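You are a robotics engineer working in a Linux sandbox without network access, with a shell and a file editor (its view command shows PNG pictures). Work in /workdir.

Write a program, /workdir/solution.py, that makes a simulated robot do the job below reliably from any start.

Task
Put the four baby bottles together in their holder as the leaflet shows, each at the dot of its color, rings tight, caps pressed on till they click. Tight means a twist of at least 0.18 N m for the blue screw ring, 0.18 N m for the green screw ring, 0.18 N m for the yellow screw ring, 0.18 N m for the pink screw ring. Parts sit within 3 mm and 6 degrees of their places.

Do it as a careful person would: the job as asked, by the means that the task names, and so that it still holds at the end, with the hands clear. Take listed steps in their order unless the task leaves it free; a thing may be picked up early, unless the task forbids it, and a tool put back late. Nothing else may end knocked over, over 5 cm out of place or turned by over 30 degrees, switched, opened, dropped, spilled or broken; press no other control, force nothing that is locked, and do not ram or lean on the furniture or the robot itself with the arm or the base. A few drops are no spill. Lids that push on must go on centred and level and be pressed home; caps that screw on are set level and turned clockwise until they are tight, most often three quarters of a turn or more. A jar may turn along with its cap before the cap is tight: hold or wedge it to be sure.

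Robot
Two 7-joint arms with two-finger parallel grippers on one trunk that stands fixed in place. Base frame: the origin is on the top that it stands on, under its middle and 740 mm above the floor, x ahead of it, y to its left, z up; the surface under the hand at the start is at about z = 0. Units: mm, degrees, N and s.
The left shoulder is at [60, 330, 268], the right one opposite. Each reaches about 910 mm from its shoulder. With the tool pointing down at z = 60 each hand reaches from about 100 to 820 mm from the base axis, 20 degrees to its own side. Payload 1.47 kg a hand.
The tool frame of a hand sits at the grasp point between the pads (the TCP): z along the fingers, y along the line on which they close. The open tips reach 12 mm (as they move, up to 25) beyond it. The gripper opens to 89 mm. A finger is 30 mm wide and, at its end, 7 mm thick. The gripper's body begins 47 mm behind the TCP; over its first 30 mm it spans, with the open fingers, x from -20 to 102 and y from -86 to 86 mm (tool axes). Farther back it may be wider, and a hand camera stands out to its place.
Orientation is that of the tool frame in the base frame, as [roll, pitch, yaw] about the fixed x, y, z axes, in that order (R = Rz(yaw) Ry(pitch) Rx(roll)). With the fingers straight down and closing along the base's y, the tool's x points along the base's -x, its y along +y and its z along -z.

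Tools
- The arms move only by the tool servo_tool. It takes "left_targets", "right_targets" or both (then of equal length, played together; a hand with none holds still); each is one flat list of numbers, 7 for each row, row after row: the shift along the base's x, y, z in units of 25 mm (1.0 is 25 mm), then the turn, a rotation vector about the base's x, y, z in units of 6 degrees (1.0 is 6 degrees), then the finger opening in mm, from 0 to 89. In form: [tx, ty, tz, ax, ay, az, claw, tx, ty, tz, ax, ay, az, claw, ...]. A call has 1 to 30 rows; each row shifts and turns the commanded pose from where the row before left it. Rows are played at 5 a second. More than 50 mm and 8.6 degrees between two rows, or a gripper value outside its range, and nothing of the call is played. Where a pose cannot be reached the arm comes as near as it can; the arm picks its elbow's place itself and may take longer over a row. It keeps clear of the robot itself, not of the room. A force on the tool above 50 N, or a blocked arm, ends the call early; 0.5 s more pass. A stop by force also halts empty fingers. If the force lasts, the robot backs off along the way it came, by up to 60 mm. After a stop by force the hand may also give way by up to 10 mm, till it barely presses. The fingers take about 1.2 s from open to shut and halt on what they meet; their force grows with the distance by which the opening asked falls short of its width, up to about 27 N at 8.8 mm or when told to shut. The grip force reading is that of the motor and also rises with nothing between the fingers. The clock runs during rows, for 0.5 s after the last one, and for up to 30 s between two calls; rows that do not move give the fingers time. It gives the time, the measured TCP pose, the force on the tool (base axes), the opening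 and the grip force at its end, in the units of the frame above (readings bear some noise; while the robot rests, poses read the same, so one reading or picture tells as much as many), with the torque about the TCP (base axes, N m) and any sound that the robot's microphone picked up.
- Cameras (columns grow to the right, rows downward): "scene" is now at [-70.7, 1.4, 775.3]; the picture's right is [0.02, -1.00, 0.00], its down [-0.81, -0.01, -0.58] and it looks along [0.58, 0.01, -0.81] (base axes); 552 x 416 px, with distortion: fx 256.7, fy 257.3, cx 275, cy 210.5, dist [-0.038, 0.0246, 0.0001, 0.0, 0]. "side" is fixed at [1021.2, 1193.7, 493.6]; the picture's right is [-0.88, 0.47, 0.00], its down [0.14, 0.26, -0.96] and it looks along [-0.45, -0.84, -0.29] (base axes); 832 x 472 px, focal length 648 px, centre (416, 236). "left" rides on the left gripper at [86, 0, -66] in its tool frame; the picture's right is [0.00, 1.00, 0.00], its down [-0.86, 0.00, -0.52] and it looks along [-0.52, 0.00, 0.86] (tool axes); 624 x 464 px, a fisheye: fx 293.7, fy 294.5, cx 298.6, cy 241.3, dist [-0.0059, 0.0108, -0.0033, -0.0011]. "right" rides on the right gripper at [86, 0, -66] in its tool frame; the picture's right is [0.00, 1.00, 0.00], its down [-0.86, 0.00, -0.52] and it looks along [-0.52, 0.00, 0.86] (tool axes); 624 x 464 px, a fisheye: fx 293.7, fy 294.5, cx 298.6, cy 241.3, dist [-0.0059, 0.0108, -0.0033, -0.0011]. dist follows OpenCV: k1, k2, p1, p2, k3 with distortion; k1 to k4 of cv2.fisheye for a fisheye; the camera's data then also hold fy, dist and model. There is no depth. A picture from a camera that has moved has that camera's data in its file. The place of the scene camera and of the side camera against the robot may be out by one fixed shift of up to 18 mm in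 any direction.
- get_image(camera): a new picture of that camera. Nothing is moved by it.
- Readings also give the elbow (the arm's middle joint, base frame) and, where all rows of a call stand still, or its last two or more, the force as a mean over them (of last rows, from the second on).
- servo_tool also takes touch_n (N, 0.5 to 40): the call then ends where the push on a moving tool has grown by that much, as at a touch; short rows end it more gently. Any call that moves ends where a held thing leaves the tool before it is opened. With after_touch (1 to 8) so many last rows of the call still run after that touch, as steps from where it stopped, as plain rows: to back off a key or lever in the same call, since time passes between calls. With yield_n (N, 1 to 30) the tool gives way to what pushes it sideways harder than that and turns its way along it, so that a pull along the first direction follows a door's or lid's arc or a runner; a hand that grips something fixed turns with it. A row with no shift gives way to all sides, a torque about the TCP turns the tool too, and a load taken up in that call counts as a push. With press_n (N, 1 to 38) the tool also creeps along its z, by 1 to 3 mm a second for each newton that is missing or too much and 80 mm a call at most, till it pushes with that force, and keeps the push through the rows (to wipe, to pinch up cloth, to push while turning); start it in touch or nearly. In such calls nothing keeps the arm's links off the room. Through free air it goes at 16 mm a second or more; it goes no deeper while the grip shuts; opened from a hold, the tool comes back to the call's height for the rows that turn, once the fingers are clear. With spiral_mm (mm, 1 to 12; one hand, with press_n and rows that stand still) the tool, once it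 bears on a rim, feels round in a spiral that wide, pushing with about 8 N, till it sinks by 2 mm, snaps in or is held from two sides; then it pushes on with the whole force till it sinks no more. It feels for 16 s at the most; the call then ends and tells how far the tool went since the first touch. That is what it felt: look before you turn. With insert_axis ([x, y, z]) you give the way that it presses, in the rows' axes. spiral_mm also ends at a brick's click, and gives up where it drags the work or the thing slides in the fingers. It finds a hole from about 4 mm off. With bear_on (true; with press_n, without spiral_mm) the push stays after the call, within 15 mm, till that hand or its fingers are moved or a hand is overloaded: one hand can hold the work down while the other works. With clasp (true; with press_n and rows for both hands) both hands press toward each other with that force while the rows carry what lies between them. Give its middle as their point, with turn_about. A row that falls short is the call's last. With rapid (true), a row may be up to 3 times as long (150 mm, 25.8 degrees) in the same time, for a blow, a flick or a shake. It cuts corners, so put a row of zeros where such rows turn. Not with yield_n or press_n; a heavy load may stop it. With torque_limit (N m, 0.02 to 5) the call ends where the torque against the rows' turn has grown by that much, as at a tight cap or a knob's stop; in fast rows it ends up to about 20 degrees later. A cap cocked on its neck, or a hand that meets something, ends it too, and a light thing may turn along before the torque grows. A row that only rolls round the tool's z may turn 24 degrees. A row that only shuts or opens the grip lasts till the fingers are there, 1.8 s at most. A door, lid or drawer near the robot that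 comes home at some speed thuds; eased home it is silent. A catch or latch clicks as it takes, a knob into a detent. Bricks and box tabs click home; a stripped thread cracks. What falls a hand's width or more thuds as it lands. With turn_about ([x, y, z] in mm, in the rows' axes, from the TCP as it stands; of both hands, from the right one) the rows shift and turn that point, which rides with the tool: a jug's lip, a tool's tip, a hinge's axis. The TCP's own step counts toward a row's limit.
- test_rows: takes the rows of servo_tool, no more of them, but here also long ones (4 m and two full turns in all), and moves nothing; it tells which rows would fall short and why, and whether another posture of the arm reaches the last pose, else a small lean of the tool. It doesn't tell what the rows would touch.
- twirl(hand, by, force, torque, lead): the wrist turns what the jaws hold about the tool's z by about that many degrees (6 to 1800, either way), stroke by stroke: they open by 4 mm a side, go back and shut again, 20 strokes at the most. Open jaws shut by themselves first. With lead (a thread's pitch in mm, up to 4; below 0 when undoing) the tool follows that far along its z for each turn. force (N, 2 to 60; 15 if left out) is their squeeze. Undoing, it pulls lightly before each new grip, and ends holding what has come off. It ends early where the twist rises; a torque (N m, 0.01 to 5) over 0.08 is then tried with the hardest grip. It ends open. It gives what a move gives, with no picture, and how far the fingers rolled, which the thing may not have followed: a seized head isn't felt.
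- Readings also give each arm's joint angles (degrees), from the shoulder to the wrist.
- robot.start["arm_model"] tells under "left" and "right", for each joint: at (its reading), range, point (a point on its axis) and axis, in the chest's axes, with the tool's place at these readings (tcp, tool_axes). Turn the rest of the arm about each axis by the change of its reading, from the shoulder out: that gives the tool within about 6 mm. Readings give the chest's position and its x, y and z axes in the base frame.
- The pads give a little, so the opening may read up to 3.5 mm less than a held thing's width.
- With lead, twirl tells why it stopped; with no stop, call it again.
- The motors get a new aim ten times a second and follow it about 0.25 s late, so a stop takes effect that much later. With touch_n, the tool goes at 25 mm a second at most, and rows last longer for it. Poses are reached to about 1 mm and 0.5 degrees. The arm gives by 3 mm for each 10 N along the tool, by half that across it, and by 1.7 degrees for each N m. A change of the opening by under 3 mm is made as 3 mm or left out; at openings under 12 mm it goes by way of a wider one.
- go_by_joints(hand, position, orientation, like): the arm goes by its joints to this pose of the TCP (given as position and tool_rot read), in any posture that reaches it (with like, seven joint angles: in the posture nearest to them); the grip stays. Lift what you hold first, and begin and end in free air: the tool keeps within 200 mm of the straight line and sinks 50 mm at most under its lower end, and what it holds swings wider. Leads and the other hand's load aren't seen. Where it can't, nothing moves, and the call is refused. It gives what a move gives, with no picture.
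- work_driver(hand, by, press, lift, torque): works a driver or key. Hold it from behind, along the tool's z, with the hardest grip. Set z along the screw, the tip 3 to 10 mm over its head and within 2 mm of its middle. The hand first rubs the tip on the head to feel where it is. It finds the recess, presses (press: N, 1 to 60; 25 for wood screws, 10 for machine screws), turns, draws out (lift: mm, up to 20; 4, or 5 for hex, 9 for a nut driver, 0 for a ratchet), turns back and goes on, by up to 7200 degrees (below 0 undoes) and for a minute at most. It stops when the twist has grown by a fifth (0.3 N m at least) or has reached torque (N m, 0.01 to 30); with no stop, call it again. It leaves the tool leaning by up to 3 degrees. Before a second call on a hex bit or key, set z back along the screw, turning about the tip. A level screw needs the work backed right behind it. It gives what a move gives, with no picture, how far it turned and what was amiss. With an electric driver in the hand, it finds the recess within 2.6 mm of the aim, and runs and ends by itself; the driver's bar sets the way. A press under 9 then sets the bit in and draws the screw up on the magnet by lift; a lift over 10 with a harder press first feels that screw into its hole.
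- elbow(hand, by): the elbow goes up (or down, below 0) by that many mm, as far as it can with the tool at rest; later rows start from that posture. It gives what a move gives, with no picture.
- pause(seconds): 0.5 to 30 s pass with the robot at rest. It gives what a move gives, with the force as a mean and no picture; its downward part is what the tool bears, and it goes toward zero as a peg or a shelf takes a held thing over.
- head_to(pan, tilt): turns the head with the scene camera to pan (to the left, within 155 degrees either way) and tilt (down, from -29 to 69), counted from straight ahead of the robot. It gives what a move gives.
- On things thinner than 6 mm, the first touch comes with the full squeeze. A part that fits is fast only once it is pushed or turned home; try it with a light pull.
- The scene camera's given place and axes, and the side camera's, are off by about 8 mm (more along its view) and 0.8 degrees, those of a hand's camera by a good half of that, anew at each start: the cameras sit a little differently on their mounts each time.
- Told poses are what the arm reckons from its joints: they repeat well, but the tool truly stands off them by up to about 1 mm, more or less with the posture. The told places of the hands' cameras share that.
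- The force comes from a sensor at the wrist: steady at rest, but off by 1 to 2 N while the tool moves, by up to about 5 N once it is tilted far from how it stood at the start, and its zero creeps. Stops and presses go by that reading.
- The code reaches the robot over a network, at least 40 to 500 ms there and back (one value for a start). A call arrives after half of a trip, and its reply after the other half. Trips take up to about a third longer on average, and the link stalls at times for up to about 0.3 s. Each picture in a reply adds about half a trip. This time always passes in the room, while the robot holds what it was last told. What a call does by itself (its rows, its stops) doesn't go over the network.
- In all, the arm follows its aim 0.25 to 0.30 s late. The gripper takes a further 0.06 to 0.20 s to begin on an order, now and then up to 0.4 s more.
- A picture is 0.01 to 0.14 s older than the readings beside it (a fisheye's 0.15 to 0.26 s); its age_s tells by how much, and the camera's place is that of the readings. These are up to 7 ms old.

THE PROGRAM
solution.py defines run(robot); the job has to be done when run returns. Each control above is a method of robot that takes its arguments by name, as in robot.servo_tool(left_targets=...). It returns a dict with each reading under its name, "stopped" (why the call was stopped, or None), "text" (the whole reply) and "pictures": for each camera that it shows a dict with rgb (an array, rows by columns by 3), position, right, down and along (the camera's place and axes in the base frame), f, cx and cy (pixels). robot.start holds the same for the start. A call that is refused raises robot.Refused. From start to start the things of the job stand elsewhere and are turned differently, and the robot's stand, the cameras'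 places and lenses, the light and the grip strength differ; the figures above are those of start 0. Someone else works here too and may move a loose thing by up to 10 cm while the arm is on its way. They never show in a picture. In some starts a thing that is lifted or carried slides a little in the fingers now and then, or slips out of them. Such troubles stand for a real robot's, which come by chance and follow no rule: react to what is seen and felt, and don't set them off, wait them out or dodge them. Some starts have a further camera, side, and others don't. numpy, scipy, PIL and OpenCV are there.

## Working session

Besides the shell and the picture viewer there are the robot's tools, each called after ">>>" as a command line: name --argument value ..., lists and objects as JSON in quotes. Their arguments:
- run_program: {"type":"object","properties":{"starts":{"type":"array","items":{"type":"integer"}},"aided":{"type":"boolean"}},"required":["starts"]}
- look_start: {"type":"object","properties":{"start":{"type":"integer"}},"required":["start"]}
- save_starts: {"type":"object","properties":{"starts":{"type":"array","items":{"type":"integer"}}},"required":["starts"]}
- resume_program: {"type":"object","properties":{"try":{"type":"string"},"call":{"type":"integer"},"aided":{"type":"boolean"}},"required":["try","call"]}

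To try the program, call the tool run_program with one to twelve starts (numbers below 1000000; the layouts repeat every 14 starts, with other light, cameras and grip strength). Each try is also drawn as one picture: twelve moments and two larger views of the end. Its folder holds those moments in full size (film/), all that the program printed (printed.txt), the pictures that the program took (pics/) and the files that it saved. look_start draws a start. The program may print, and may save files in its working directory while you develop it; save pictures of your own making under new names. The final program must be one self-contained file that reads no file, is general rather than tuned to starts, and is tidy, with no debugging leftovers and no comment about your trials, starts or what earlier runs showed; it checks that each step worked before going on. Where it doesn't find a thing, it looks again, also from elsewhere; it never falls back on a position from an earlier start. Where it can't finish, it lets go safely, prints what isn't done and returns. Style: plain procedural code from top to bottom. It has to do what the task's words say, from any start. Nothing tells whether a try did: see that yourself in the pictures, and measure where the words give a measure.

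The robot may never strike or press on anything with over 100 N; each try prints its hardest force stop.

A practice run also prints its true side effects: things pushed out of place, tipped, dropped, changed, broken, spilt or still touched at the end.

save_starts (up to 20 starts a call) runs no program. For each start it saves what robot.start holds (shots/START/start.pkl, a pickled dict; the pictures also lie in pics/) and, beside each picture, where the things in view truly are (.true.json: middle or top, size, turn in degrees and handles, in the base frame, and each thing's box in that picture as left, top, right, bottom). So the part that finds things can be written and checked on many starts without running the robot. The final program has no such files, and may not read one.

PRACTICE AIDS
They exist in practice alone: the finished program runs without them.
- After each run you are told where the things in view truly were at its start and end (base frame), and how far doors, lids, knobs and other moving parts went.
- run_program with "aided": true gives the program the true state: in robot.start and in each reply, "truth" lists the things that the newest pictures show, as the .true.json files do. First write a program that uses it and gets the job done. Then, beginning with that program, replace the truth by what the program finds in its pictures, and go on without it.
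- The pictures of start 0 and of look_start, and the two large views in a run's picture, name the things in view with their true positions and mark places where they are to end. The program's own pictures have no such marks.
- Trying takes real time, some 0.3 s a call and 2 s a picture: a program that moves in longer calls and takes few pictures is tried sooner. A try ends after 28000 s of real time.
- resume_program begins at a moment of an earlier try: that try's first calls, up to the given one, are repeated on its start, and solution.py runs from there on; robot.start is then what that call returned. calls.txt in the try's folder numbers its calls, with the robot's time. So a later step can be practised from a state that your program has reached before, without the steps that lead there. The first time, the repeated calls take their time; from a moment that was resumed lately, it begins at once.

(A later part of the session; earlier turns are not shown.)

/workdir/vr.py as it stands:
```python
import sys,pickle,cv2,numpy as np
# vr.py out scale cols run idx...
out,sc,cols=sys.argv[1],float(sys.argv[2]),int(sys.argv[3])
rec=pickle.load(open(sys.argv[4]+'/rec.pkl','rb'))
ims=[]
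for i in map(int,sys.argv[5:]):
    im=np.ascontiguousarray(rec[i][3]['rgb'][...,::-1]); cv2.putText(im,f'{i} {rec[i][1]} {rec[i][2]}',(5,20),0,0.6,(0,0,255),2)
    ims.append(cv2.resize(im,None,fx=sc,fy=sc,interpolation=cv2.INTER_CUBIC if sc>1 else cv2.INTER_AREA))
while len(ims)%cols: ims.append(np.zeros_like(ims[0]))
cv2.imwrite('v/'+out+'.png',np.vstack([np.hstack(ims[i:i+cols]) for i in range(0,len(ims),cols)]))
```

```bash
cd /workdir; cat src/debug.py; cat sm.sh lg.sh rc.sh; cat dev.py | head -80; ls runs | tail -40
```

```text
# ---- development wrapper
import pickle, traceback, time as _time
LOG = open('log.txt', 'w'); REC = []; CTX = []
np.set_printoptions(precision=1, suppress=True, linewidth=250)
def _f(x):
    if isinstance(x, dict): return '{..}'
    if isinstance(x, (tuple, list)): return '(' + ' '.join(_f(y) for y in x) + ')'
    if isinstance(x, np.ndarray): return '[' + ','.join(f'{y:.1f}' for y in x.ravel()) + ']' if x.size < 9 else 'M'
    if isinstance(x, (float, np.floating)): return f'{x:.2f}'
    return str(x)[:150]
def log(*a): print(f"{state['last']['time_s']:.0f}", ' ' * len(CTX), *[x if isinstance(x, str) else _f(x) for x in a], file=LOG, flush=True)
def _wrap(name, enter=True, only=None):
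    f = globals()[name]
    def g(*a, **k):
        show = only is None or CTX and CTX[-1] in only
        if enter and show: log('>' + name, a)
        CTX.append(name)
        try: r = f(*a, **k)
        finally: CTX.pop()
        if show and r is not None: log('<' + name, *([] if enter else [a]), r)
        return r
    globals()[name] = g
_play, _look, _run = play, look, run
def play(hand, poses, **o):
    r = _play(hand, poses, **o); l = state['last']; _truth(l)
    odd = [x for x in l['text'].split('\n') if 'short' in x or not x.startswith(('left', 'right', 'chest', 'head', 'time_s', 'stopped', 'hardest', 'stops')) and x.strip()]
    if r or odd or CTX and CTX[-1] in ('press', 'stroke', 'sink', 'fingers', 'ease', 'roll', 'pick_fallen', 'turn_over'):
        log('.' + (CTX[-1] if CTX else ''), reading(hand, 'position'), reading(hand, 'tool_rot'), 'F', reading(hand, 'ft_force'), 'Mz', l[hand + '_moment'][2], 'g', l[hand + '_finger_gap'], l[hand + '_grasp_force'], (r or '').split('; the commanded')[0][-90:], ' '.join(odd)[-250:] + (str(l[hand + '_joint angles']) if 'short' in l['text'] else ''))
    return r
_note = note
def note(reply):
    if 'leant' in reply['text'] and CTX and CTX[-1] == 'by_joints' or 'heard' in reply['text'] and CTX and CTX[-1] == 'by_joints': log('.joints', ' '.join(x for x in reply['text'].split('\n') if 'leant' in x or 'heard' in x))
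    return _note(reply)
_bj = by_joints
def by_joints(hand, position, rotation, joints):
    CTX.append('by_joints')
    try: r = _bj(hand, position, rotation, joints)
    finally: CTX.pop()
    if not r: log('REFUSED', hand, position, joints)
    return r
def _truth(reply):
    if not state['held'] or 'truth' not in reply: return
    p, r = pose(state['held']['hand']); kind = state['held']['kind']
    near = [(np.linalg.norm(np.array(t['centre']) - p), i) for i, t in enumerate(reply['truth']) if 'centre' in t and kind in t['name']]
    if not near: return
    t = reply['truth'][min(near)[1]]
    if min(near)[0] < 90: log('TRUE', CTX[-1] if CTX else '', t['name'], (np.array(t['centre']) - p) @ r, 'tilt', t.get('tilt'), 'exp', state['held']['foot'] + PARTS[kind]['height'] / 2 * upright(0, state['held']['lean'])[2])
    b = [u for u in reply['truth'] if u['name'] == state['job'][1] + ' baby bottle']
    if min(near)[0] < 75 and b and kind != 'bottle' and 'lower' in CTX and np.linalg.norm(np.subtract(t['centre'], b[0]['centre'])[:2]) < 20: log('OFF', kind, np.subtract(t['centre'], b[0]['centre']) @ r)
def look(hand):
    reply = state['robot'].get_image(camera=hand); _truth(reply)
    v = develop(reply['pictures'][hand], state['mount'].get(hand, np.zeros(6))); REC.append((list(CTX), state.get('job'), hand, v['told'], pose(hand), state['mount'].get(hand), state.get('wells'), state.get('facing'), (state['held'] or {}).get('foot'), reply.get('truth'))); log('look', len(REC) - 1, hand, pose(hand)[0], 'q', reading(hand, 'joint angles').round())
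    return v
_mount = mount
ONLY = None
ARM = {'left': {'at': [42.49, 18.37, 4.17, 83.54, -1.34, 78.18, -133.25], 'range': [[-175.0, 175.0], [-116.0, 118.0], [-175.0, 175.0], [-3.0, 181.0], [-175.0, 175.0], [-95.0, 178.0], [-175.0, 175.0]], 'point': [[60.0, 330.0, 0.0], [60.0, 330.0, 0.0], [128.1, 267.6, 278.1], [162.1, 231.2, 261.6], [404.1, -23.2, 267.1], [404.1, -23.2, 267.1], [456.2, -78.5, 170.0]], 'axis': [[0.0, 0.0, -1.0], [0.6755, 0.7374, 0.0], [-0.2324, 0.2129, -0.949], [0.7246, 0.6888, -0.0229], [-0.6708, 0.7126, 0.2055], [0.7281, 0.6855, -0.0001], [0.0005, -0.0003, 1.0]], 'slides': [False, False, False, False, False, False, False], 'tcp': [456.1, -78.4, 20.2], 'tool_axes': [[-1.0, -0.0003, 0.0005], [-0.0003, 1.0, 0.0003], [-0.0005, 0.0003, -1.0]]}, 'right': {'at': [-79.79, -15.29, -7.99, 121.82, -2.22, 73.31, 93.11], 'range': [[-175.0, 175.0], [-116.0, 118.0], [-175.0, 175.0], [-3.0, 181.0], [-175.0, 175.0], [-95.0, 178.0], [-175.0, 175.0]], 'point': [[60.0, -330.0, 0.0], [60.0, -330.0, 0.0], [46.3, -254.0, 282.7], [48.0, -304.6, 296.4], [64.2, -654.6, 272.4], [64.2, -654.6, 272.4], [68.3, -730.5, 175.4]], 'axis': [[0.0, 0.0, 1.0], [0.9842, 0.1773, 0.0], [-0.0468, 0.2595, 0.9646], [0.9984, 0.0436, 0.0367], [0.0523, -0.9566, -0.2867], [0.9985, 0.0547, -0.0004], [-0.0004, -0.0005, -1.0]], 'slides': [False, False, False, False, False, False, False], 'tcp': [68.2, -730.6, 25.6], 'tool_axes': [[-1.0, -0.0004, 0.0004], [-0.0004, 1.0, -0.0005], [-0.0004, -0.0005, -1.0]]}}
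def mount(kind, colour, *a):
    if ONLY and kind not in ONLY and (kind, colour) not in ONLY: return None
    state['job'] = kind, colour
    return _mount(kind, colour, *a)
for n in ('mount', 'calibrate', 'hover', 'pick', 'set_on', 'stroke', 'press_home', 'put_back', 'screw_ring', 'fasten', 'change_posture', 'lower', 'recover', 'pick_fallen', 'turn_over'):
    if n in globals(): _wrap(n)
for n in ('fit_heights',): _wrap(n, False)
_wrap('inspect', False, ())
_sf, _pg = search_fallen, plan_grip
def search_fallen(views, kind, tint, spots):
    t = _time.process_time(); r = _sf(views, kind, tint, spots)
    tr = [(np.array(u['centre']), u.get('tilt')) for u in REC[-1][9] or [] if kind in u['name'] and r and apart(np.array(u['centre']), r[0][1]) < 20]
    log('SF', len(views), kind, *[f'{s:.2f} {_f(m)} t{np.degrees(np.arccos(a[2])):.0f}' for s, m, a in r[:1] + [x for x in r if apart(x[1], r[0][1]) > 15 or x[2] @ r[0][2] < .8][:1]], 'true', tr, f'cpu{_time.process_time() - t:.0f}')
    return r
def plan_grip(hand, kind, middle, axis, things):
    t = _time.process_time(); p, r = _pg(hand, kind, middle, axis, things)
    log('PLAN', p, 'z', r[:, 2] * 10, 'x', r[:, 0] * 10, 'needed', lean_for(r, axis), 'clear', clearance(*hand_balls(p[None], r[None], width(kind) + 14), middle[2] - rest_height(kind, axis[2])[0], things)[0], 'n', len(things) - 12)
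    return p, r
class Trouble(Exception):
    def __init__(self, text): super().__init__(text); log('!trouble', text)
for n in ('press', 'sink', 'fingers', 'ease', 'roll', 'overlook', 'swing', 'search'): _wrap(n, False, ())
_wrap('fit', False, ('set_on', 'fasten', 'hover', 'hand_over'))
def run(robot):
    if 'arm_model' not in robot.start: robot.start['arm_model'] = ARM
    try: _run(robot)
    except Exception: log(traceback.format_exc()); print(traceback.format_exc()[-400:])
    log('mounts', *state['mount'].values())
    pickle.dump(REC, open('rec.pkl', 'wb'))
#!/bin/bash
# summary of runs: sm.sh PREFIX
for r in runs/$1*; do echo "== $r $(tail -1 $r/log.txt | cut -d' ' -f1)s $(cat $r/printed.txt | tr '\n' ';' | cut -c1-300)"
awk '/>mount/{j=$3" "$4} /!trouble|Trace|Error|SLID|thud|crack|>hand_over|>put_back|blocked|left the tool/{print $1,j,substr($0,index($0,$2))}' $r/log.txt | sed 's/\[-\?1[78][0-9.]*,[-0-9.]*,/[/; s/stopped in row [0-9]* ([a-z]* hand): //' | cut -c1-${2:-150} | head -${3:-14}; done
#!/bin/bash
sed 's/({\.\.} /(/; s/stopped in row [0-9]* ([a-z]* hand): //; s/the force on the tool changed by as much as was asked/TOUCH/; s/^\([0-9]*\) */\1 /; s/\[-\?180.0,/[180,/' runs/$1/log.txt | cut -c1-${2:-200}
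#!/bin/bash
# recovery story of a run: rc.sh RUN [from] [to] [width]
awk -v a=${2:-0} -v b=${3:-99999} '$1>=a && $1<=b' runs/$1/log.txt | grep -E 'DROP|RESULT|SF 3|PLAN|!trouble|<pick_fallen|\.(pick_fallen|turn_over).*(stopped|reach)|>turn_over|>put_back|<hover|<fasten|<lower|Error|thud' | sed 's/^\([0-9]*\) */\1 /; s/stopped in row [0-9]* ([a-z]* hand): //; s/the force on the tool changed by as much as was asked/TOUCH/; s/\.[0-9]\([],]\)/\1/g; s/ cpu[0-9]*//; s/ Mz [-0-9.]*//; s/the fingers did not get round the fallen/MISS/' | awk '{k=$2 $3 $4 $5; if (k!=p || $2!="!trouble") print; p=k}' | cut -c1-${4:-130}
from data import *
for f in ('head','motion','vision','fallen','job'): exec(open(f'src/{f}.py').read())
np.set_printoptions(precision=2,suppress=True,linewidth=200)
def rec(path):
    T,r=pickle.load(open(path,'rb')); return things(T),r
def calib(pics,verbose=True):
    vs=[develop(p,np.zeros(6)) for p in pics]; ob=[dots(v) for v in vs]
    P=np.array([np.median([d[1] for o in ob for d in o[c]],0) for c in COLOURS])
    obs=[(v,i,d[0]) for v,o in zip(vs,ob) for i,c in enumerate(COLOURS) for d in o[c] if np.linalg.norm(d[1]-P[i])<15]
    def row(p): return at(p[6:8],DOT_Z)+np.outer(DOT_PITCH*np.array([1.5,.5,-.5,-1.5]),at(heading(p[8]),0))
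    def res(p): return np.r_[np.concatenate([project(mounted(v,p[:6]),row(p)[i])-px for v,i,px in obs]),p[:6]*0.15/np.array([4,4,4,.5,.5,.5])]
    r=least_squares(res,np.r_[np.zeros(6),P.mean(0)[:2],bearing(P[0]-P[3])])
    if verbose: print('cal',r.x,len(obs),'rms',r.fun[:-6].std().round(2))
    return r.x[:6],r.x[6:]
def overlay(v,kind,p,lean=np.eye(3),size=360,draw=True):
    pts,_=outlines(v,kind,p[None],48); px=project(v,pts[0]); c=(px.max(0)+px.min(0))/2; s=size/(np.ptp(px,axis=0).max()*1.25)
    M=np.array([[s,0,size/2-s*c[0]],[0,s,size/2-s*c[1]]]); im=cv2.warpAffine(v['told']['rgb'],M,(size,size),flags=cv2.INTER_CUBIC)
    im=np.clip(im*(235./max(60,np.percentile(im,99))),0,255).astype(np.uint8)[...,::-1].copy()
    if draw:
        for q in px: cv2.circle(im,tuple(np.round((M@[*q,1])*8).astype(int).tolist()),8,(0,0,255),-1,cv2.LINE_AA,3)
    return im
def montage(ims,cols,out='a'):
    while len(ims)%cols: ims.append(np.zeros_like(ims[0]))
    cv2.imwrite(f'v/{out}.png',np.vstack([np.hstack(ims[i:i+cols]) for i in range(0,len(ims),cols)]))
def run_rec(r): return pickle.load(open(f'runs/{r}/rec.pkl','rb'))
def view_of(x): return develop(x[3],np.zeros(6) if x[5] is None else x[5])
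def fit3(v,kind,p):
    p=fit_height(v,kind,p,p[2]+np.arange(-8,9,2.))[0]
    r=minimize(lambda q:-match(v,kind,q[None])[0],p,method='Nelder-Mead',options={'initial_simplex':p+np.vstack([np.zeros(3),np.eye(3)*.7]),'xatol':.02,'fatol':1e-4})
    return r.x,-r.fun
SKIN['well']=(30,22)
def overlay2(v,kind,m,a,size=200,text=''):
    px=project(v,contour(v,kind,m[None],a[None])[0][0]); c=(px.max(0)+px.min(0))/2; s=size/(np.ptp(px,axis=0).max()*1.4)
    M=np.array([[s,0,size/2-s*c[0]],[0,s,size/2-s*c[1]]]); im=cv2.warpAffine(v['told']['rgb'],M,(size,size),flags=cv2.INTER_CUBIC)
    im=np.clip(im*(235./max(60,np.percentile(im,99))),0,255).astype(np.uint8)[...,::-1].copy()
    for q in px: cv2.circle(im,tuple(np.round((M@[*q,1])*8).astype(int).tolist()),6,(0,0,255),-1,cv2.LINE_AA,3)
    cv2.putText(im,text,(2,12),0,0.4,(255,0,0),1); return im
030_start151
030_start152
030_start153
030_start158
030_start160
031_start145
031_start161
031_start162
031_start164
031_start165
031_start166
032_start145
033_start145
033_start159
033_start168
033_start169
033_start170
033_start171
033_start172
033_start174
033_start175
033_start176
033_start177
033_start178
035_start161
035_start162
035_start164
035_start165
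035_start166
035_start175
036_start180
036_start181
036_start182
036_start183
036_start184
036_start187
037_start183
038_start189
038_start197
038_start201
```

```bash
cd /workdir; ./lg.sh 038_start201 170 | awk '$1<=430' | grep -vE '^\S+ \.(fingers|press|ease|roll)' | head -150
```

```text
8 look 0 left [456.3,274.1,320.1] q [8.0,-16.0,0.0,118.0,-0.0,77.0,8.0]
13 look 1 right [433.7,-395.9,319.8] q [-10.0,-19.0,0.0,121.0,0.0,78.0,-10.0]
13 >calibrate (right)
16 look 2 right [312.3,-268.2,240.3] q [14.0,-44.0,-0.0,152.0,-0.0,73.0,-46.0]
20 look 3 right [312.8,-268.3,240.1] q [12.0,-44.0,2.0,152.0,1.0,72.0,73.0]
23 look 4 right [312.6,-268.3,279.9] q [13.0,-44.0,0.0,145.0,0.0,79.0,14.0]
27 look 5 right [312.7,-268.2,149.8] q [13.0,-38.0,1.0,164.0,1.0,55.0,14.0]
27 >calibrate (left)
36 look 6 left [230.4,-209.3,239.7] q [70.0,18.0,4.0,92.0,-1.0,70.0,133.0]
40 look 7 left [230.7,-209.0,239.8] q [69.0,18.0,4.0,92.0,-1.0,70.0,13.0]
43 look 8 left [230.5,-209.3,280.2] q [74.0,18.0,-2.0,86.0,1.0,76.0,72.0]
47 look 9 left [230.8,-209.4,150.0] q [73.0,22.0,-1.0,101.0,0.0,57.0,72.0]
47 >mount (bottle blue)
52 >hover (right bottle blue [219.1,-542.6,10.0] 0.00)
57 look 10 right [199.2,-542.5,174.2] q [-54.0,-42.0,-2.0,162.0,-2.0,61.0,-56.0]
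57 <fit_heights (bottle [222.2,-548.6,10.0]) (([222.2,-548.6,10.0] 1.35) ([215.5,-549.1,0.0] 0.81))
60 look 11 right [222.4,-548.6,139.9] q [-53.0,-34.0,-1.0,163.0,-1.0,51.0,-54.0]
60 <fit (bottle [222.2,-548.6,10.0] 3.00) ([222.6,-548.4,10.0] 1.38)
60 <fit (bottle [215.5,-549.1,0.0] 3.00) ([214.7,-546.7,0.0] 0.76)
60 <hover [222.6,-548.4,10.0]
60 >pick (right bottle [222.6,-548.4,10.0])
63 .sink [222.8,-549.0,79.8] [-179.6,-0.1,0.5] F [-0.2,0.2,0.1] Mz 0.01 g 72.00 0.10  
68 !trouble the bottle slipped out
68 >recover (bottle blue 0.00)
74 look 12 right [262.8,-603.0,200.0] q [-54.0,-24.0,1.0,145.0,0.0,59.0,64.0]
75 look 13 right [263.2,-602.9,199.9] q [-43.0,-24.0,-10.0,144.0,-5.0,59.0,4.0]
77 look 14 right [263.0,-602.8,199.5] q [-31.0,-25.0,-21.0,145.0,-10.0,60.0,-56.0]
77 SF 3 bottle 1.15 [224.7,-552.5,61.5] t0 0.43 [202.9,-545.0,33.2] t89 true () cpu3
77 >hover (right bottle blue [224.7,-552.5,10.0] 0.00)
85 look 15 right [204.2,-552.4,174.3] q [-55.0,-39.0,-2.0,160.0,-1.0,60.0,-57.0]
85 <fit_heights (bottle [223.3,-552.5,10.0]) (([223.3,-552.5,10.0] 1.36) ([216.3,-552.9,0.0] 0.86))
87 look 16 right [223.4,-552.3,140.6] q [-53.0,-33.0,-0.0,162.0,-0.0,51.0,-54.0]
87 <fit (bottle [223.3,-552.5,10.0] 3.00) ([223.1,-552.5,10.0] 1.39)
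87 <fit (bottle [216.3,-552.9,0.0] 3.00) ([215.7,-551.5,0.0] 0.75)
87 <hover [223.1,-552.5,10.0]
87 >pick (right bottle [223.1,-552.5,10.0])
91 .sink [223.6,-552.4,79.2] [179.9,-0.1,0.8] F [0.0,0.0,0.2] Mz 0.01 g 71.50 0.00  
95 >set_on (blue)
95 >change_posture (right [-60.0,-15.0,49.0,118.0,-168.0,-72.0,-146.0] 200)
103 REFUSED right [597.9,-287.0,421.0] [-55.7,-28.0,43.3,126.5,-95.5,-13.2,-83.1]
115 look 17 right [185.8,-362.7,199.2] q [-35.0,-39.0,11.0,154.0,-172.0,-64.0,-164.0]
115 <fit (well [190.5,-378.8,10.0] 3.00) ([190.3,-379.0,10.0] 1.52)
118 >lower (right bottle [190.7,-379.5,79.3])
120 .sink [191.0,-379.5,83.3] [180,-0.1,-46.0] F [0.1,0.4,-0.4] Mz 0.01 g 53.20 23.00  
121 .sink [190.8,-379.6,79.1] [180,-0.1,-46.0] F [-0.1,0.6,0.7] Mz 0.01 g 53.20 22.60 TOUCH 
121 <lower -0.20
125 >fasten (right bottle blue)
126 look 18 right [186.2,-362.3,199.1] q [-33.0,-38.0,10.0,154.0,-173.0,-63.0,-162.0]
126 <fit (bottle [191.1,-379.0,10.0] 3.00) ([191.5,-379.6,10.0] 1.05)
126 <fit (well [191.1,-379.0,10.0] 3.00) ([190.9,-379.6,10.0] 0.60)
126 <fasten True
126 >mount (bottle pink)
126 >hover (right bottle pink [215.9,-640.7,10.0] 0.00)
126 >change_posture (right [0.0,-40.0,0.0,143.0,0.0,77.0,50.0] 200.00)
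142 look 19 right [196.1,-640.6,175.5] q [-65.0,-22.0,-1.0,148.0,-0.0,54.0,-67.0]
142 <fit_heights (bottle [216.3,-640.5,10.0]) (([216.3,-640.5,10.0] 1.29) ([209.4,-641.2,0.0] 0.81))
145 look 20 right [215.9,-640.8,139.7] q [-64.0,-16.0,0.0,149.0,0.0,47.0,-64.0]
145 <fit (bottle [216.3,-640.5,10.0] 3.00) ([216.3,-640.5,10.0] 1.49)
145 <fit (bottle [209.4,-641.2,0.0] 3.00) ([205.4,-641.2,0.0] 0.82)
145 <hover [216.3,-640.5,10.0]
145 >pick (right bottle [216.3,-640.5,10.0])
148 .sink [216.2,-641.0,79.8] [179.6,0.2,0.6] F [-0.1,0.4,0.2] Mz -0.01 g 72.50 0.00  
152 >set_on (pink)
158 .swing [166.1,-125.6,198.4] [-179.7,1.0,0.0] F [0.3,0.3,0.1] Mz 0.00 g 52.80 21.60 the arm was blocked (upper arm on something outside) the right upper arm leant on s
158 !trouble the right hand did not get to [ 163. -125.  200.]: the arm was blocked (upper arm on something outside); the commanded pose is now the measured one
158 >set_on (pink)
160 .swing [163.2,-124.4,199.1] [179.9,0.1,-0.5] F [0.1,0.4,-0.2] Mz 0.00 g 52.80 21.50  the right upper arm leant on something, up to 6 N
160 look 21 right [163.2,-124.4,199.1] q [3.0,-75.0,44.0,157.0,42.0,92.0,19.0]
160 <fit (well [191.0,-124.2,10.0] 3.00) ([191.4,-124.4,10.0] 1.44)
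161 .set_on [190.9,-124.4,199.5] [-179.6,-0.1,-0.5] F [-0.1,0.3,0.0] Mz 0.00 g 52.80 21.80  the right upper arm leant on something, up to 5 N
163 >lower (right bottle [191.1,-124.4,79.9])
166 .sink [191.6,-123.6,89.6] [180,-0.1,-0.5] F [0.2,-0.2,1.2] Mz 0.00 g 52.80 21.00 TOUCH 
166 <lower 9.71
166 !trouble the bottle met something 10 mm over its place
168 >put_back ()
179 .sink [216.4,-640.2,89.6] [179.9,0.0,0.7] F [-0.4,-0.1,1.4] Mz 0.01 g 52.80 21.60  
180 .sink [216.4,-640.1,89.6] [179.9,-0.1,0.7] F [-0.3,0.0,0.8] Mz 0.01 g 52.80 21.70 TOUCH 
183 look 22 right [216.7,-639.7,200.3] q [-50.0,-23.0,-12.0,143.0,-6.0,59.0,-59.0]
183 >fasten (right bottle pink)
187 look 23 right [161.0,-124.4,200.2] q [62.0,-51.0,2.0,161.0,2.0,70.0,62.0]
187 <fit (bottle [191.0,-124.1,10.0] 3.00) ([194.0,-120.9,10.0] 0.09)
187 <fit (well [191.0,-124.1,10.0] 3.00) ([191.0,-124.5,10.0] 1.59)
187 <fasten False
187 >recover (bottle pink 40.00)
193 look 24 right [213.0,-633.5,200.0] q [-62.0,-24.0,-1.0,145.0,-0.0,59.0,65.0]
195 look 25 right [213.2,-633.6,200.2] q [-50.0,-24.0,-12.0,145.0,-6.0,59.0,5.0]
197 look 26 right [213.2,-633.5,199.9] q [-38.0,-26.0,-23.0,145.0,-12.0,60.0,-55.0]
197 SF 3 bottle 1.04 [216.1,-640.3,61.5] t1 0.53 [215.2,-629.3,35.2] t97 true () cpu3
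197 >hover (right bottle pink [216.1,-640.3,10.0] 40.00)
204 look 27 right [200.8,-652.5,174.9] q [-63.0,-19.0,-3.0,145.0,-1.0,54.0,-106.0]
204 <fit_heights (bottle [215.3,-640.9,10.0]) (([215.3,-640.9,10.0] 1.50) ([210.0,-645.6,0.0] 0.88))
207 look 28 right [215.1,-641.0,140.5] q [-61.0,-16.0,-2.0,149.0,-1.0,47.0,-104.0]
207 <fit (bottle [215.3,-640.9,10.0] 3.00) ([215.1,-640.9,10.0] 1.59)
207 <fit (bottle [210.0,-645.6,0.0] 3.00) ([209.8,-645.4,0.0] 0.79)
207 <hover [215.1,-640.9,10.0]
207 >pick (right bottle [215.1,-640.9,10.0])
211 .sink [214.9,-641.9,78.9] [180,0.3,40.6] F [0.2,0.2,0.5] Mz 0.01 g 72.50 0.00  
215 >set_on (pink)
221 .swing [194.4,-135.1,198.4] [-179.8,0.5,2.2] F [0.1,-0.1,-0.1] Mz -0.01 g 53.20 21.50 the arm was blocked (upper arm on something outside) the right upper arm leant o
221 !trouble the right hand did not get to [ 161. -124.  200.]: the arm was blocked (upper arm on something outside); the commanded pose is now the measured one
221 >put_back ()
233 .sink [214.2,-641.8,87.5] [-179.9,0.4,40.6] F [-0.1,0.1,-0.1] Mz 0.00 g 53.20 22.10  
235 .sink [214.2,-641.7,82.3] [-179.9,0.4,40.6] F [-0.2,0.2,0.9] Mz 0.01 g 53.20 21.70 TOUCH 
238 look 29 right [214.6,-641.2,200.1] q [-53.0,-22.0,-10.0,143.0,-4.0,59.0,-101.0]
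238 >fasten (right bottle pink)
243 look 30 right [160.8,-123.9,200.3] q [62.0,-51.0,2.0,161.0,2.0,70.0,63.0]
243 <fit (bottle [190.9,-124.0,10.0] 3.00) ([193.1,-120.4,10.0] 0.09)
243 <fit (well [190.9,-124.0,10.0] 3.00) ([190.9,-124.4,10.0] 1.59)
243 <fasten False
243 >recover (bottle pink 80.00)
249 look 31 right [211.2,-635.2,199.9] q [-64.0,-24.0,1.0,145.0,0.0,59.0,64.0]
250 look 32 right [211.3,-635.4,199.8] q [-52.0,-24.0,-10.0,145.0,-5.0,59.0,4.0]
252 look 33 right [210.9,-634.8,200.2] q [-42.0,-25.0,-20.0,144.0,-10.0,60.0,-57.0]
252 SF 3 bottle 1.05 [215.8,-640.4,61.0] t0 0.52 [217.3,-630.4,39.7] t98 true () cpu3
252 >hover (right bottle pink [215.8,-640.4,10.0] 80.00)
260 look 34 right [204.2,-656.6,175.0] q [-62.0,-18.0,-4.0,144.0,-2.0,54.0,-120.0]
260 <fit_heights (bottle [215.0,-641.4,10.0]) (([215.0,-641.4,10.0] 1.53) ([213.4,-646.9,0.0] 0.89))
262 look 35 right [215.1,-641.7,139.1] q [-61.0,-16.0,-3.0,149.0,-1.0,47.0,-118.0]
262 <fit (bottle [215.0,-641.4,10.0] 3.00) ([214.8,-640.8,10.0] 1.66)
262 <fit (bottle [213.4,-646.9,0.0] 3.00) ([211.4,-649.3,0.0] 0.75)
262 <hover [214.8,-640.8,10.0]
262 >pick (right bottle [214.8,-640.8,10.0])
266 .sink [215.2,-640.8,80.4] [180,0.1,54.6] F [0.0,0.0,0.4] Mz 0.00 g 71.50 0.00  
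269 >set_on (pink)
275 .swing [202.3,-138.4,198.7] [-179.7,1.1,4.1] F [-0.1,0.0,-0.1] Mz 0.01 g 54.00 22.20 the arm was blocked (upper arm on something outside) the right upper arm leant on
275 !trouble the right hand did not get to [ 161. -124.  200.]: the arm was blocked (upper arm on something outside); the commanded pose is now the measured one
276 >put_back ()
287 .sink [214.9,-640.4,89.9] [180,0.0,54.5] F [-0.2,0.1,0.0] Mz 0.01 g 54.00 22.30  
289 .sink [215.3,-641.4,80.9] [-179.5,-0.3,54.5] F [0.0,-0.2,0.9] Mz 0.00 g 54.00 22.10 TOUCH 
292 look 36 right [215.1,-640.7,200.9] q [-52.0,-23.0,-10.0,144.0,-5.0,59.0,-114.0]
292 >fasten (right bottle pink)
298 look 37 right [160.1,-124.0,199.6] q [62.0,-51.0,2.0,161.0,2.0,70.0,62.0]
298 <fit (bottle [191.2,-124.3,10.0] 3.00) ([195.2,-121.7,10.0] 0.07)
298 <fit (well [191.2,-124.3,10.0] 3.00) ([191.2,-124.5,10.0] 1.57)
298 <fasten False
298 >recover (bottle pink 120.00)
303 look 38 right [211.5,-634.4,200.0] q [-62.0,-24.0,-1.0,145.0,-0.0,59.0,65.0]
305 look 39 right [211.8,-634.4,199.9] q [-50.0,-24.0,-12.0,145.0,-6.0,59.0,5.0]
307 look 40 right [211.8,-634.2,199.5] q [-38.0,-26.0,-23.0,144.0,-12.0,60.0,-55.0]
307 SF 3 bottle 1.06 [215.3,-640.4,61.5] t0 0.48 [198.4,-622.5,26.7] t90 true () cpu2
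307 >hover (right bottle pink [215.3,-640.4,10.0] 120.00)
316 look 41 right [235.2,-641.4,175.6] q [-62.0,-18.0,2.0,144.0,0.0,54.0,122.0]
316 <fit_heights (bottle [215.9,-640.6,10.0]) (([215.9,-640.6,10.0] 1.42) ([222.9,-641.8,0.0] 0.80))
319 look 42 right [215.3,-640.3,140.0] q [-63.0,-16.0,-0.0,150.0,-0.0,47.0,120.0]
319 <fit (bottle [215.9,-640.6,10.0] 3.00) ([215.3,-641.4,10.0] 0.24)
319 <fit (bottle [222.9,-641.8,0.0] 3.00) ([225.1,-640.6,0.0] 0.22)
323 look 43 right [236.0,-641.9,175.2] q [-62.0,-18.0,1.0,144.0,0.0,54.0,122.0]
331 look 44 right [238.9,-608.2,175.3] q [-54.0,-23.0,-3.0,149.0,-2.0,55.0,-120.0]
331 <fit_heights (bottle [246.6,-590.7,10.0]) (([246.6,-590.7,10.0] 1.63) ([245.4,-596.7,0.0] 0.90))
334 look 45 right [247.1,-590.2,139.4] q [-52.0,-22.0,-2.0,154.0,-1.0,48.0,-118.0]
```

View /workdir/shots/5/pics/000_scene.png

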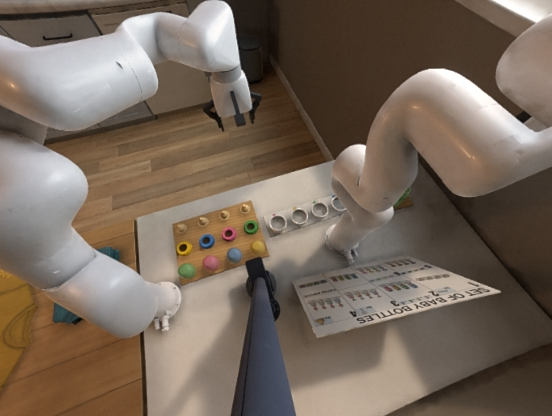

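```bash
cd /workdir; ./lg.sh 038_start201 190 | awk '$1>=331 && $1<=760' | grep -vE '^\S+ \.(fingers|press|ease|roll)|<fit|REFUSED' | head -140
```

```text
331 look 44 right [238.9,-608.2,175.3] q [-54.0,-23.0,-3.0,149.0,-2.0,55.0,-120.0]
334 look 45 right [247.1,-590.2,139.4] q [-52.0,-22.0,-2.0,154.0,-1.0,48.0,-118.0]
334 <hover [246.2,-590.7,10.0]
334 >pick (right bottle [246.2,-590.7,10.0])
337 .sink [246.1,-591.6,95.6] [179.6,-0.1,63.9] F [-0.5,0.3,1.9] Mz 0.01 g 72.00 0.60 TOUCH 
337 !trouble the fingers did not get round the bottle
339 >recover (bottle pink 160.00)
346 look 46 right [212.2,-634.1,200.1] q [-63.0,-24.0,-1.0,145.0,-0.0,59.0,65.0]
347 look 47 right [212.3,-634.2,200.0] q [-51.0,-24.0,-12.0,144.0,-5.0,59.0,5.0]
349 look 48 right [212.3,-634.0,199.7] q [-39.0,-26.0,-23.0,144.0,-11.0,60.0,-56.0]
349 SF 3 bottle 1.09 [246.8,-590.3,61.0] t0 0.39 [228.0,-576.0,35.7] t90 true () cpu2
349 >pick_fallen (right bottle [246.8,-590.3,61.0] [0.0,0.0,1.0] M)
349 PLAN [246.8,-590.3,69.0] z [-0.0,-0.0,-10.0] x [6.4,-7.7,-0.0] needed 0.00 clear 13.85 n 14
356 .pick_fallen [212.2,-634.0,200.6] [179.8,-0.2,1.7] F [-0.2,-0.2,0.5] Mz 0.01 g 68.00 0.10  
359 .pick_fallen [247.7,-590.6,219.0] [179.6,0.1,-50.0] F [-0.2,-0.2,0.3] Mz 0.00 g 68.00 0.10  
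364 .sink [247.0,-590.8,109.1] [179.6,0.1,-50.0] F [-0.1,0.2,0.4] Mz 0.01 g 68.00 0.20  
368 .pick_fallen [247.3,-590.5,68.0] [-179.9,0.3,-50.0] F [-0.2,0.3,0.3] Mz 0.00 g 68.00 0.00  
372 .pick_fallen [246.8,-590.0,200.6] [-179.9,0.3,-50.0] F [-0.3,-0.2,0.0] Mz 0.01 g 53.20 22.70  
372 <pick_fallen -0.18
372 >put_back ()
384 .sink [302.6,-251.7,67.9] [-179.9,0.4,89.7] F [-0.2,0.3,0.1] Mz 0.01 g 52.80 21.50  
386 .sink [303.2,-251.2,58.2] [-179.9,0.3,89.7] F [-0.2,0.3,0.7] Mz 0.00 g 52.80 21.70 TOUCH 
390 look 49 right [302.6,-251.9,199.7] q [7.0,-45.0,10.0,158.0,7.0,66.0,-78.0]
395 .inspect [428.4,422.4,320.2] [180,-0.2,-0.2] F [-0.2,0.5,-0.3] Mz -0.01 g 88.80 0.10  heard: thud
395 .joints heard: thud, thud
398 look 50 left [295.4,-232.1,200.2] q [65.0,29.0,2.0,83.0,-1.0,68.0,-64.0]
400 look 51 left [294.9,-232.9,199.7] q [72.0,29.0,-6.0,82.0,3.0,69.0,-2.0]
401 look 52 left [295.2,-232.2,200.2] q [81.0,30.0,-18.0,83.0,9.0,69.0,60.0]
401 SF 3 bottle true () cpu0
406 look 53 left [456.5,273.4,320.2] q [8.0,-15.0,0.0,118.0,0.0,78.0,8.0]
406 SF 1 bottle 0.17 [253.2,70.0,51.0] t5 true () cpu0
410 look 54 right [434.0,-395.7,319.8] q [-10.0,-19.0,-0.0,121.0,-0.0,78.0,-10.0]
410 SF 1 bottle true () cpu0
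414 look 55 right [501.7,-96.7,319.9] q [20.0,4.0,8.0,97.0,-1.0,79.0,28.0]
414 SF 1 bottle true () cpu0
421 look 56 left [493.1,80.4,319.5] q [21.0,4.0,9.0,97.0,-1.0,79.0,31.0]
421 SF 1 bottle true () cpu0
428 look 57 right [300.0,-88.7,319.6] q [43.0,-27.0,2.0,128.0,1.0,80.0,44.0]
428 SF 1 bottle 0.54 [112.9,163.3,31.7] t96 0.54 [140.1,127.0,29.7] t98 true () cpu1
436 look 58 left [299.5,89.2,319.8] q [43.0,-27.0,2.0,128.0,1.0,80.0,44.0]
436 SF 1 bottle 0.69 [145.9,165.5,35.7] t91 0.49 [156.8,122.7,41.7] t97 true () cpu1
446 .swing [153.9,141.4,202.1] [179.9,-0.2,15.0] F [-0.2,0.2,0.2] Mz 0.00 g 88.30 0.20  right hand out of reach, approached as far as the arm can: row 22 (row 22: the arm would meet the othe
446 !trouble the right hand did not get to [142. 146. 200.]: out of reach
451 look 59 right [579.3,-329.2,320.3] q [-6.0,8.0,7.0,92.0,-1.0,80.0,1.0]
451 SF 1 bottle true () cpu0
458 look 60 left [513.2,410.2,320.2] q [-11.0,-4.0,1.0,106.0,0.0,78.0,-10.0]
458 SF 1 bottle true () cpu0
458 !trouble the bottle was not found
458 >recover (bottle pink 160.00)
464 look 61 left [294.9,-232.8,200.4] q [66.0,28.0,2.0,83.0,-1.0,68.0,-64.0]
466 look 62 left [295.4,-232.6,200.0] q [72.0,29.0,-7.0,83.0,3.0,68.0,-2.0]
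467 look 63 left [295.4,-232.8,200.2] q [81.0,30.0,-18.0,82.0,10.0,69.0,60.0]
467 SF 3 bottle true () cpu0
471 look 64 left [456.3,274.7,319.6] q [8.0,-15.0,-0.0,118.0,0.0,78.0,8.0]
471 SF 1 bottle 0.13 [262.9,73.4,51.0] t3 true () cpu0
476 look 65 right [434.2,-395.9,320.0] q [-11.0,-19.0,1.0,121.0,0.0,78.0,-10.0]
476 SF 1 bottle true () cpu0
478 look 66 right [501.7,-94.9,320.0] q [24.0,4.0,5.0,97.0,-1.0,79.0,28.0]
478 SF 1 bottle true () cpu0
485 look 67 left [493.3,80.7,320.2] q [21.0,4.0,10.0,97.0,-1.0,79.0,30.0]
485 SF 1 bottle true () cpu0
493 look 68 right [300.2,-89.1,319.7] q [43.0,-27.0,2.0,128.0,1.0,80.0,44.0]
493 SF 1 bottle 0.54 [110.8,164.4,28.2] t94 0.54 [198.1,34.9,26.7] t91 true () cpu1
501 look 69 left [300.1,88.9,319.5] q [43.0,-27.0,2.0,128.0,1.0,80.0,45.0]
501 SF 1 bottle 0.70 [146.7,165.1,36.7] t90 0.57 [123.3,167.6,27.7] t91 true () cpu1
512 .swing [154.6,140.5,202.3] [179.8,-0.2,14.5] F [-0.1,-0.3,0.3] Mz 0.00 g 88.30 0.10  right hand out of reach, approached as far as the arm can: row 22 (row 22: the arm would meet the oth
512 !trouble the right hand did not get to [143. 145. 200.]: out of reach
516 look 70 right [580.2,-331.5,320.2] q [-6.0,8.0,7.0,92.0,-1.0,80.0,0.0]
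516 SF 1 bottle true () cpu0
522 look 71 left [512.4,410.3,320.2] q [-11.0,-4.0,1.0,106.0,0.0,78.0,-10.0]
522 SF 1 bottle true () cpu0
522 !trouble the bottle was not found
522 <mount the bottle was not found
522 >mount (bottle green)
528 >hover (right bottle green [135.9,-591.3,10.0] 0.00)
533 look 72 right [116.4,-590.8,174.6] q [-75.0,-39.0,-3.0,160.0,-2.0,59.0,-76.0]
536 look 73 right [135.8,-591.2,140.1] q [-72.0,-34.0,-1.0,163.0,-1.0,51.0,-74.0]
536 <hover [135.1,-590.9,10.0]
536 >pick (right bottle [135.1,-590.9,10.0])
540 .sink [134.2,-591.5,80.0] [-179.6,-0.2,0.0] F [-0.4,0.2,0.4] Mz 0.01 g 72.50 0.00  
544 >set_on (green)
544 >change_posture (right [-60.0,-15.0,49.0,118.0,-168.0,-72.0,-146.0] 200)
563 .swing [192.2,-280.6,205.9] [179.8,-0.1,-12.2] F [0.1,0.1,0.1] Mz 0.00 g 53.50 22.90  right hand out of reach, approached as far as the arm can: row 7 (row 7: the arm would meet the robo
563 !trouble the right hand did not get to [ 180. -280.  200.]: out of reach
564 >set_on (green)
566 look 74 right [180.2,-279.9,199.7] q [7.0,-38.0,9.0,154.0,-174.0,-63.0,-159.0]
570 >lower (right bottle [190.5,-294.3,80.1])
572 .sink [190.2,-293.8,84.8] [180,0.1,-8.9] F [-0.5,0.2,0.0] Mz 0.00 g 53.50 22.70  
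573 .sink [190.4,-294.3,79.5] [180,0.4,-9.1] F [-0.7,0.2,0.3] Mz 0.01 g 53.50 22.20 TOUCH 
573 <lower -0.60
576 >fasten (right bottle green)
578 look 75 right [180.5,-281.6,199.1] q [4.0,-38.0,10.0,154.0,-173.0,-63.0,-162.0]
578 <fasten True
578 >mount (bottle yellow)
578 >hover (right bottle yellow [142.0,-499.0,10.0] 0.00)
582 look 76 right [140.1,-478.7,175.3] q [-74.0,-27.0,9.0,151.0,-175.0,-55.0,-164.0]
585 look 77 right [143.0,-498.8,139.3] q [-77.0,-18.0,10.0,151.0,-175.0,-47.0,-165.0]
585 <hover [142.4,-498.4,10.0]
585 >pick (right bottle [142.4,-498.4,10.0])
588 .sink [143.0,-498.7,80.8] [180,-0.1,-85.6] F [-0.3,0.1,0.4] Mz 0.01 g 71.50 0.10  
592 >set_on (yellow)
595 .swing [183.0,-227.5,200.0] [180,0.0,-8.3] F [-0.5,0.0,-0.1] Mz 0.00 g 54.00 22.20  right hand out of reach, approached as far as the arm can: row 12 (row 12: the arm would meet the robo
595 !trouble the right hand did not get to [ 162. -209.  200.]: out of reach
595 >set_on (yellow)
597 look 78 right [161.8,-209.8,199.9] q [9.0,-36.0,25.0,151.0,-164.0,-63.0,-158.0]
599 !trouble the bottle slipped out
599 >fasten (right bottle yellow)
600 look 79 right [161.4,-208.6,199.7] q [9.0,-36.0,24.0,151.0,-164.0,-63.0,-157.0]
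600 <fasten False
600 >recover (bottle yellow 40.00)
600 >change_posture (right [0.0,-40.0,0.0,143.0,0.0,77.0,50.0] 260.00)
616 .swing [213.1,-176.6,203.1] [179.8,0.1,-136.6] F [-0.2,0.2,-0.1] Mz 0.01 g 88.80 0.10  left hand out of reach, approached as far as the arm can: row 23 (row 23: the arm would meet the ot
616 !trouble the left hand did not get to [ 188. -190.  200.]: out of reach
620 look 80 left [456.0,274.9,320.4] q [7.0,-16.0,1.0,118.0,0.0,78.0,8.0]
620 SF 1 bottle 0.57 [282.3,236.7,57.0] t4 true () cpu0
626 look 81 right [434.4,-395.8,319.4] q [-12.0,-19.0,2.0,121.0,1.0,78.0,-11.0]
626 SF 1 bottle 0.60 [348.6,-149.9,39.7] t72 0.47 [371.7,-131.8,30.2] t101 true () cpu1
629 look 82 right [501.0,-93.7,319.1] q [19.0,4.0,9.0,97.0,-1.0,79.0,29.0]
629 SF 1 bottle 0.86 [334.6,-98.6,27.2] t89 0.66 [321.5,-89.9,30.7] t102 true () cpu1
638 look 83 left [324.3,-82.2,199.7] q [55.0,5.0,2.0,115.0,-0.0,59.0,-65.0]
640 look 84 left [324.0,-81.5,199.5] q [56.0,5.0,1.0,116.0,0.0,59.0,-0.0]
642 look 85 left [324.3,-81.5,199.5] q [57.0,5.0,-0.0,116.0,0.0,59.0,65.0]
642 SF 3 bottle 1.13 [333.2,-99.9,26.7] t91 0.71 [332.9,-99.7,29.2] t88 true () cpu3
642 >pick_fallen (left bottle [333.2,-99.9,26.7] [0.9,-0.5,-0.0] M)
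642 PLAN [340.3,-103.6,26.5] z [-4.6,2.3,-8.6] x [7.6,-3.9,-5.2] needed 60.00 clear 2.30 n 12
649 .pick_fallen [324.4,-81.6,200.6] [179.9,0.0,7.7] F [-0.1,0.2,0.2] Mz 0.00 g 68.00 0.10  
660 .sink [358.7,-112.8,60.0] [-179.9,31.4,-27.0] F [-0.6,0.4,0.0] Mz 0.01 g 68.00 0.10  
663 .pick_fallen [340.8,-103.2,26.8] [179.6,30.9,-27.3] F [-0.3,0.5,0.3] Mz 0.02 g 68.00 0.10  
668 .pick_fallen [341.0,-103.0,199.5] [179.6,30.8,-27.4] F [-0.4,0.1,-0.5] Mz 0.00 g 53.50 22.70  
668 <pick_fallen 60.19
668 >put_back ()
681 .sink [303.3,-250.5,67.6] [-179.5,-60.0,-91.1] F [-0.4,0.4,-0.7] Mz 0.06 g 53.50 22.20  
683 .sink [301.8,-250.7,57.6] [180,-60.4,-90.2] F [0.0,0.2,0.4] Mz 0.03 g 53.50 22.00 TOUCH 
687 look 86 left [302.1,-250.1,201.0] q [86.0,35.0,-26.0,76.0,15.0,72.0,-31.0]
691 look 87 left [294.4,-232.6,200.2] q [66.0,28.0,2.0,83.0,-1.0,68.0,-65.0]
693 look 88 left [294.1,-232.6,200.1] q [73.0,29.0,-7.0,83.0,4.0,69.0,-2.0]
694 look 89 left [293.8,-232.0,200.1] q [81.0,30.0,-18.0,83.0,10.0,69.0,59.0]
694 SF 3 bottle 1.09 [300.6,-250.2,51.5] t0 0.42 [289.8,-229.3,35.2] t87 true () cpu2
694 >hover (left bottle yellow [300.6,-250.2,10.0] 40.00)
701 look 90 left [285.6,-263.5,175.9] q [69.0,35.0,0.0,77.0,0.0,68.0,109.0]
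```

```bash
cd /workdir; ./lg.sh 038_start201 190 | awk '$1>=694 && $1<=800' | grep -vE '^\S+ \.(fingers|press|ease|roll)' | head -40; python3 vr.py a 0.7 3 runs/038_start201 49 50 90 91 41 42
```

```text
694 look 89 left [293.8,-232.0,200.1] q [81.0,30.0,-18.0,83.0,10.0,69.0,59.0]
694 SF 3 bottle 1.09 [300.6,-250.2,51.5] t0 0.42 [289.8,-229.3,35.2] t87 true () cpu2
694 >hover (left bottle yellow [300.6,-250.2,10.0] 40.00)
701 look 90 left [285.6,-263.5,175.9] q [69.0,35.0,0.0,77.0,0.0,68.0,109.0]
701 >pick_fallen (left bottle [300.6,-250.2,51.5] [0.0,0.0,1.0] M)
701 PLAN [300.6,-250.2,59.5] z [0.0,-0.0,-10.0] x [3.4,-9.4,0.0] needed 0.00 clear 10.83 n 0
705 .pick_fallen [285.9,-262.9,199.3] [-179.9,-0.1,40.2] F [-0.4,0.4,-0.3] Mz -0.01 g 68.40 0.00  
709 .pick_fallen [300.8,-250.1,220.1] [-179.9,-0.1,-70.0] F [-0.3,0.3,-0.3] Mz 0.01 g 68.40 0.00  
715 .sink [300.2,-250.4,99.4] [179.7,0.2,-70.0] F [0.0,0.2,0.0] Mz 0.00 g 68.40 0.10  
719 .pick_fallen [300.1,-250.3,59.1] [-179.9,0.0,-70.0] F [-0.4,0.0,-0.1] Mz 0.01 g 68.40 0.00  
723 .pick_fallen [300.4,-250.4,199.8] [180,0.0,-70.0] F [-0.4,0.4,-0.5] Mz 0.01 g 54.00 22.20  
723 <pick_fallen 0.00
723 >put_back ()
732 .sink [303.6,-251.9,67.6] [-179.9,-0.1,-89.9] F [-0.3,0.2,-0.2] Mz 0.01 g 54.00 21.90  
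734 .sink [302.7,-252.6,59.5] [180,-0.1,-89.9] F [-0.4,0.4,0.1] Mz 0.01 g 54.00 22.30 TOUCH 
738 look 91 left [302.6,-251.3,199.7] q [63.0,33.0,6.0,76.0,-3.0,71.0,-21.0]
742 look 92 left [295.4,-234.2,200.1] q [66.0,29.0,2.0,82.0,-2.0,69.0,-64.0]
744 look 93 left [295.2,-234.3,200.2] q [72.0,29.0,-6.0,82.0,3.0,69.0,-2.0]
745 look 94 left [294.9,-234.5,199.8] q [80.0,30.0,-17.0,82.0,9.0,69.0,60.0]
745 SF 3 bottle 1.08 [302.0,-252.9,50.5] t0 0.42 [297.0,-229.9,35.2] t89 true () cpu2
745 >hover (left bottle yellow [302.0,-252.9,10.0] 40.00)
752 look 95 left [287.1,-265.5,174.0] q [69.0,36.0,0.0,76.0,0.0,68.0,110.0]
752 >pick_fallen (left bottle [302.0,-252.9,50.5] [-0.0,-0.0,1.0] M)
752 PLAN [301.9,-252.9,58.5] z [0.1,0.0,-10.0] x [3.4,-9.4,0.0] needed 0.00 clear 10.26 n 0
756 .pick_fallen [286.9,-265.7,200.0] [180,0.0,40.4] F [-0.2,0.2,-0.1] Mz 0.00 g 68.00 0.00  
760 .pick_fallen [301.4,-253.1,219.9] [-179.7,0.2,-69.8] F [-0.2,0.3,0.0] Mz 0.00 g 68.00 0.20  
766 .sink [301.3,-252.6,97.3] [-179.3,-0.1,-69.8] F [-0.3,0.3,-0.1] Mz 0.01 g 68.00 0.00  
770 .pick_fallen [301.4,-253.1,58.2] [-179.3,-0.1,-69.8] F [-0.2,0.4,-0.1] Mz 0.02 g 68.00 0.10  
773 .pick_fallen [301.3,-253.2,200.7] [-179.4,-0.1,-69.9] F [0.0,0.1,-0.7] Mz 0.00 g 54.00 22.10  
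773 <pick_fallen 0.02
773 >put_back ()
782 .sink [303.8,-251.6,67.9] [-179.8,-0.2,-90.0] F [-0.4,0.3,-0.6] Mz 0.01 g 54.00 21.90  
785 .sink [303.0,-252.5,58.2] [-179.8,-0.2,-90.0] F [-0.2,0.2,0.6] Mz 0.01 g 54.00 22.60 TOUCH 
788 look 96 left [303.3,-251.6,199.1] q [63.0,34.0,6.0,75.0,-4.0,72.0,-21.0]
793 look 97 left [295.3,-234.5,200.0] q [65.0,29.0,3.0,82.0,-2.0,69.0,-64.0]
794 look 98 left [295.4,-234.5,199.9] q [72.0,29.0,-6.0,82.0,3.0,69.0,-2.0]
796 look 99 left [295.6,-234.1,200.4] q [80.0,30.0,-17.0,82.0,9.0,70.0,60.0]
796 SF 3 bottle 1.09 [302.2,-252.6,51.0] t0 0.44 [297.2,-228.7,37.2] t89 true () cpu2
796 >hover (left bottle yellow [302.2,-252.6,10.0] 40.00)
```

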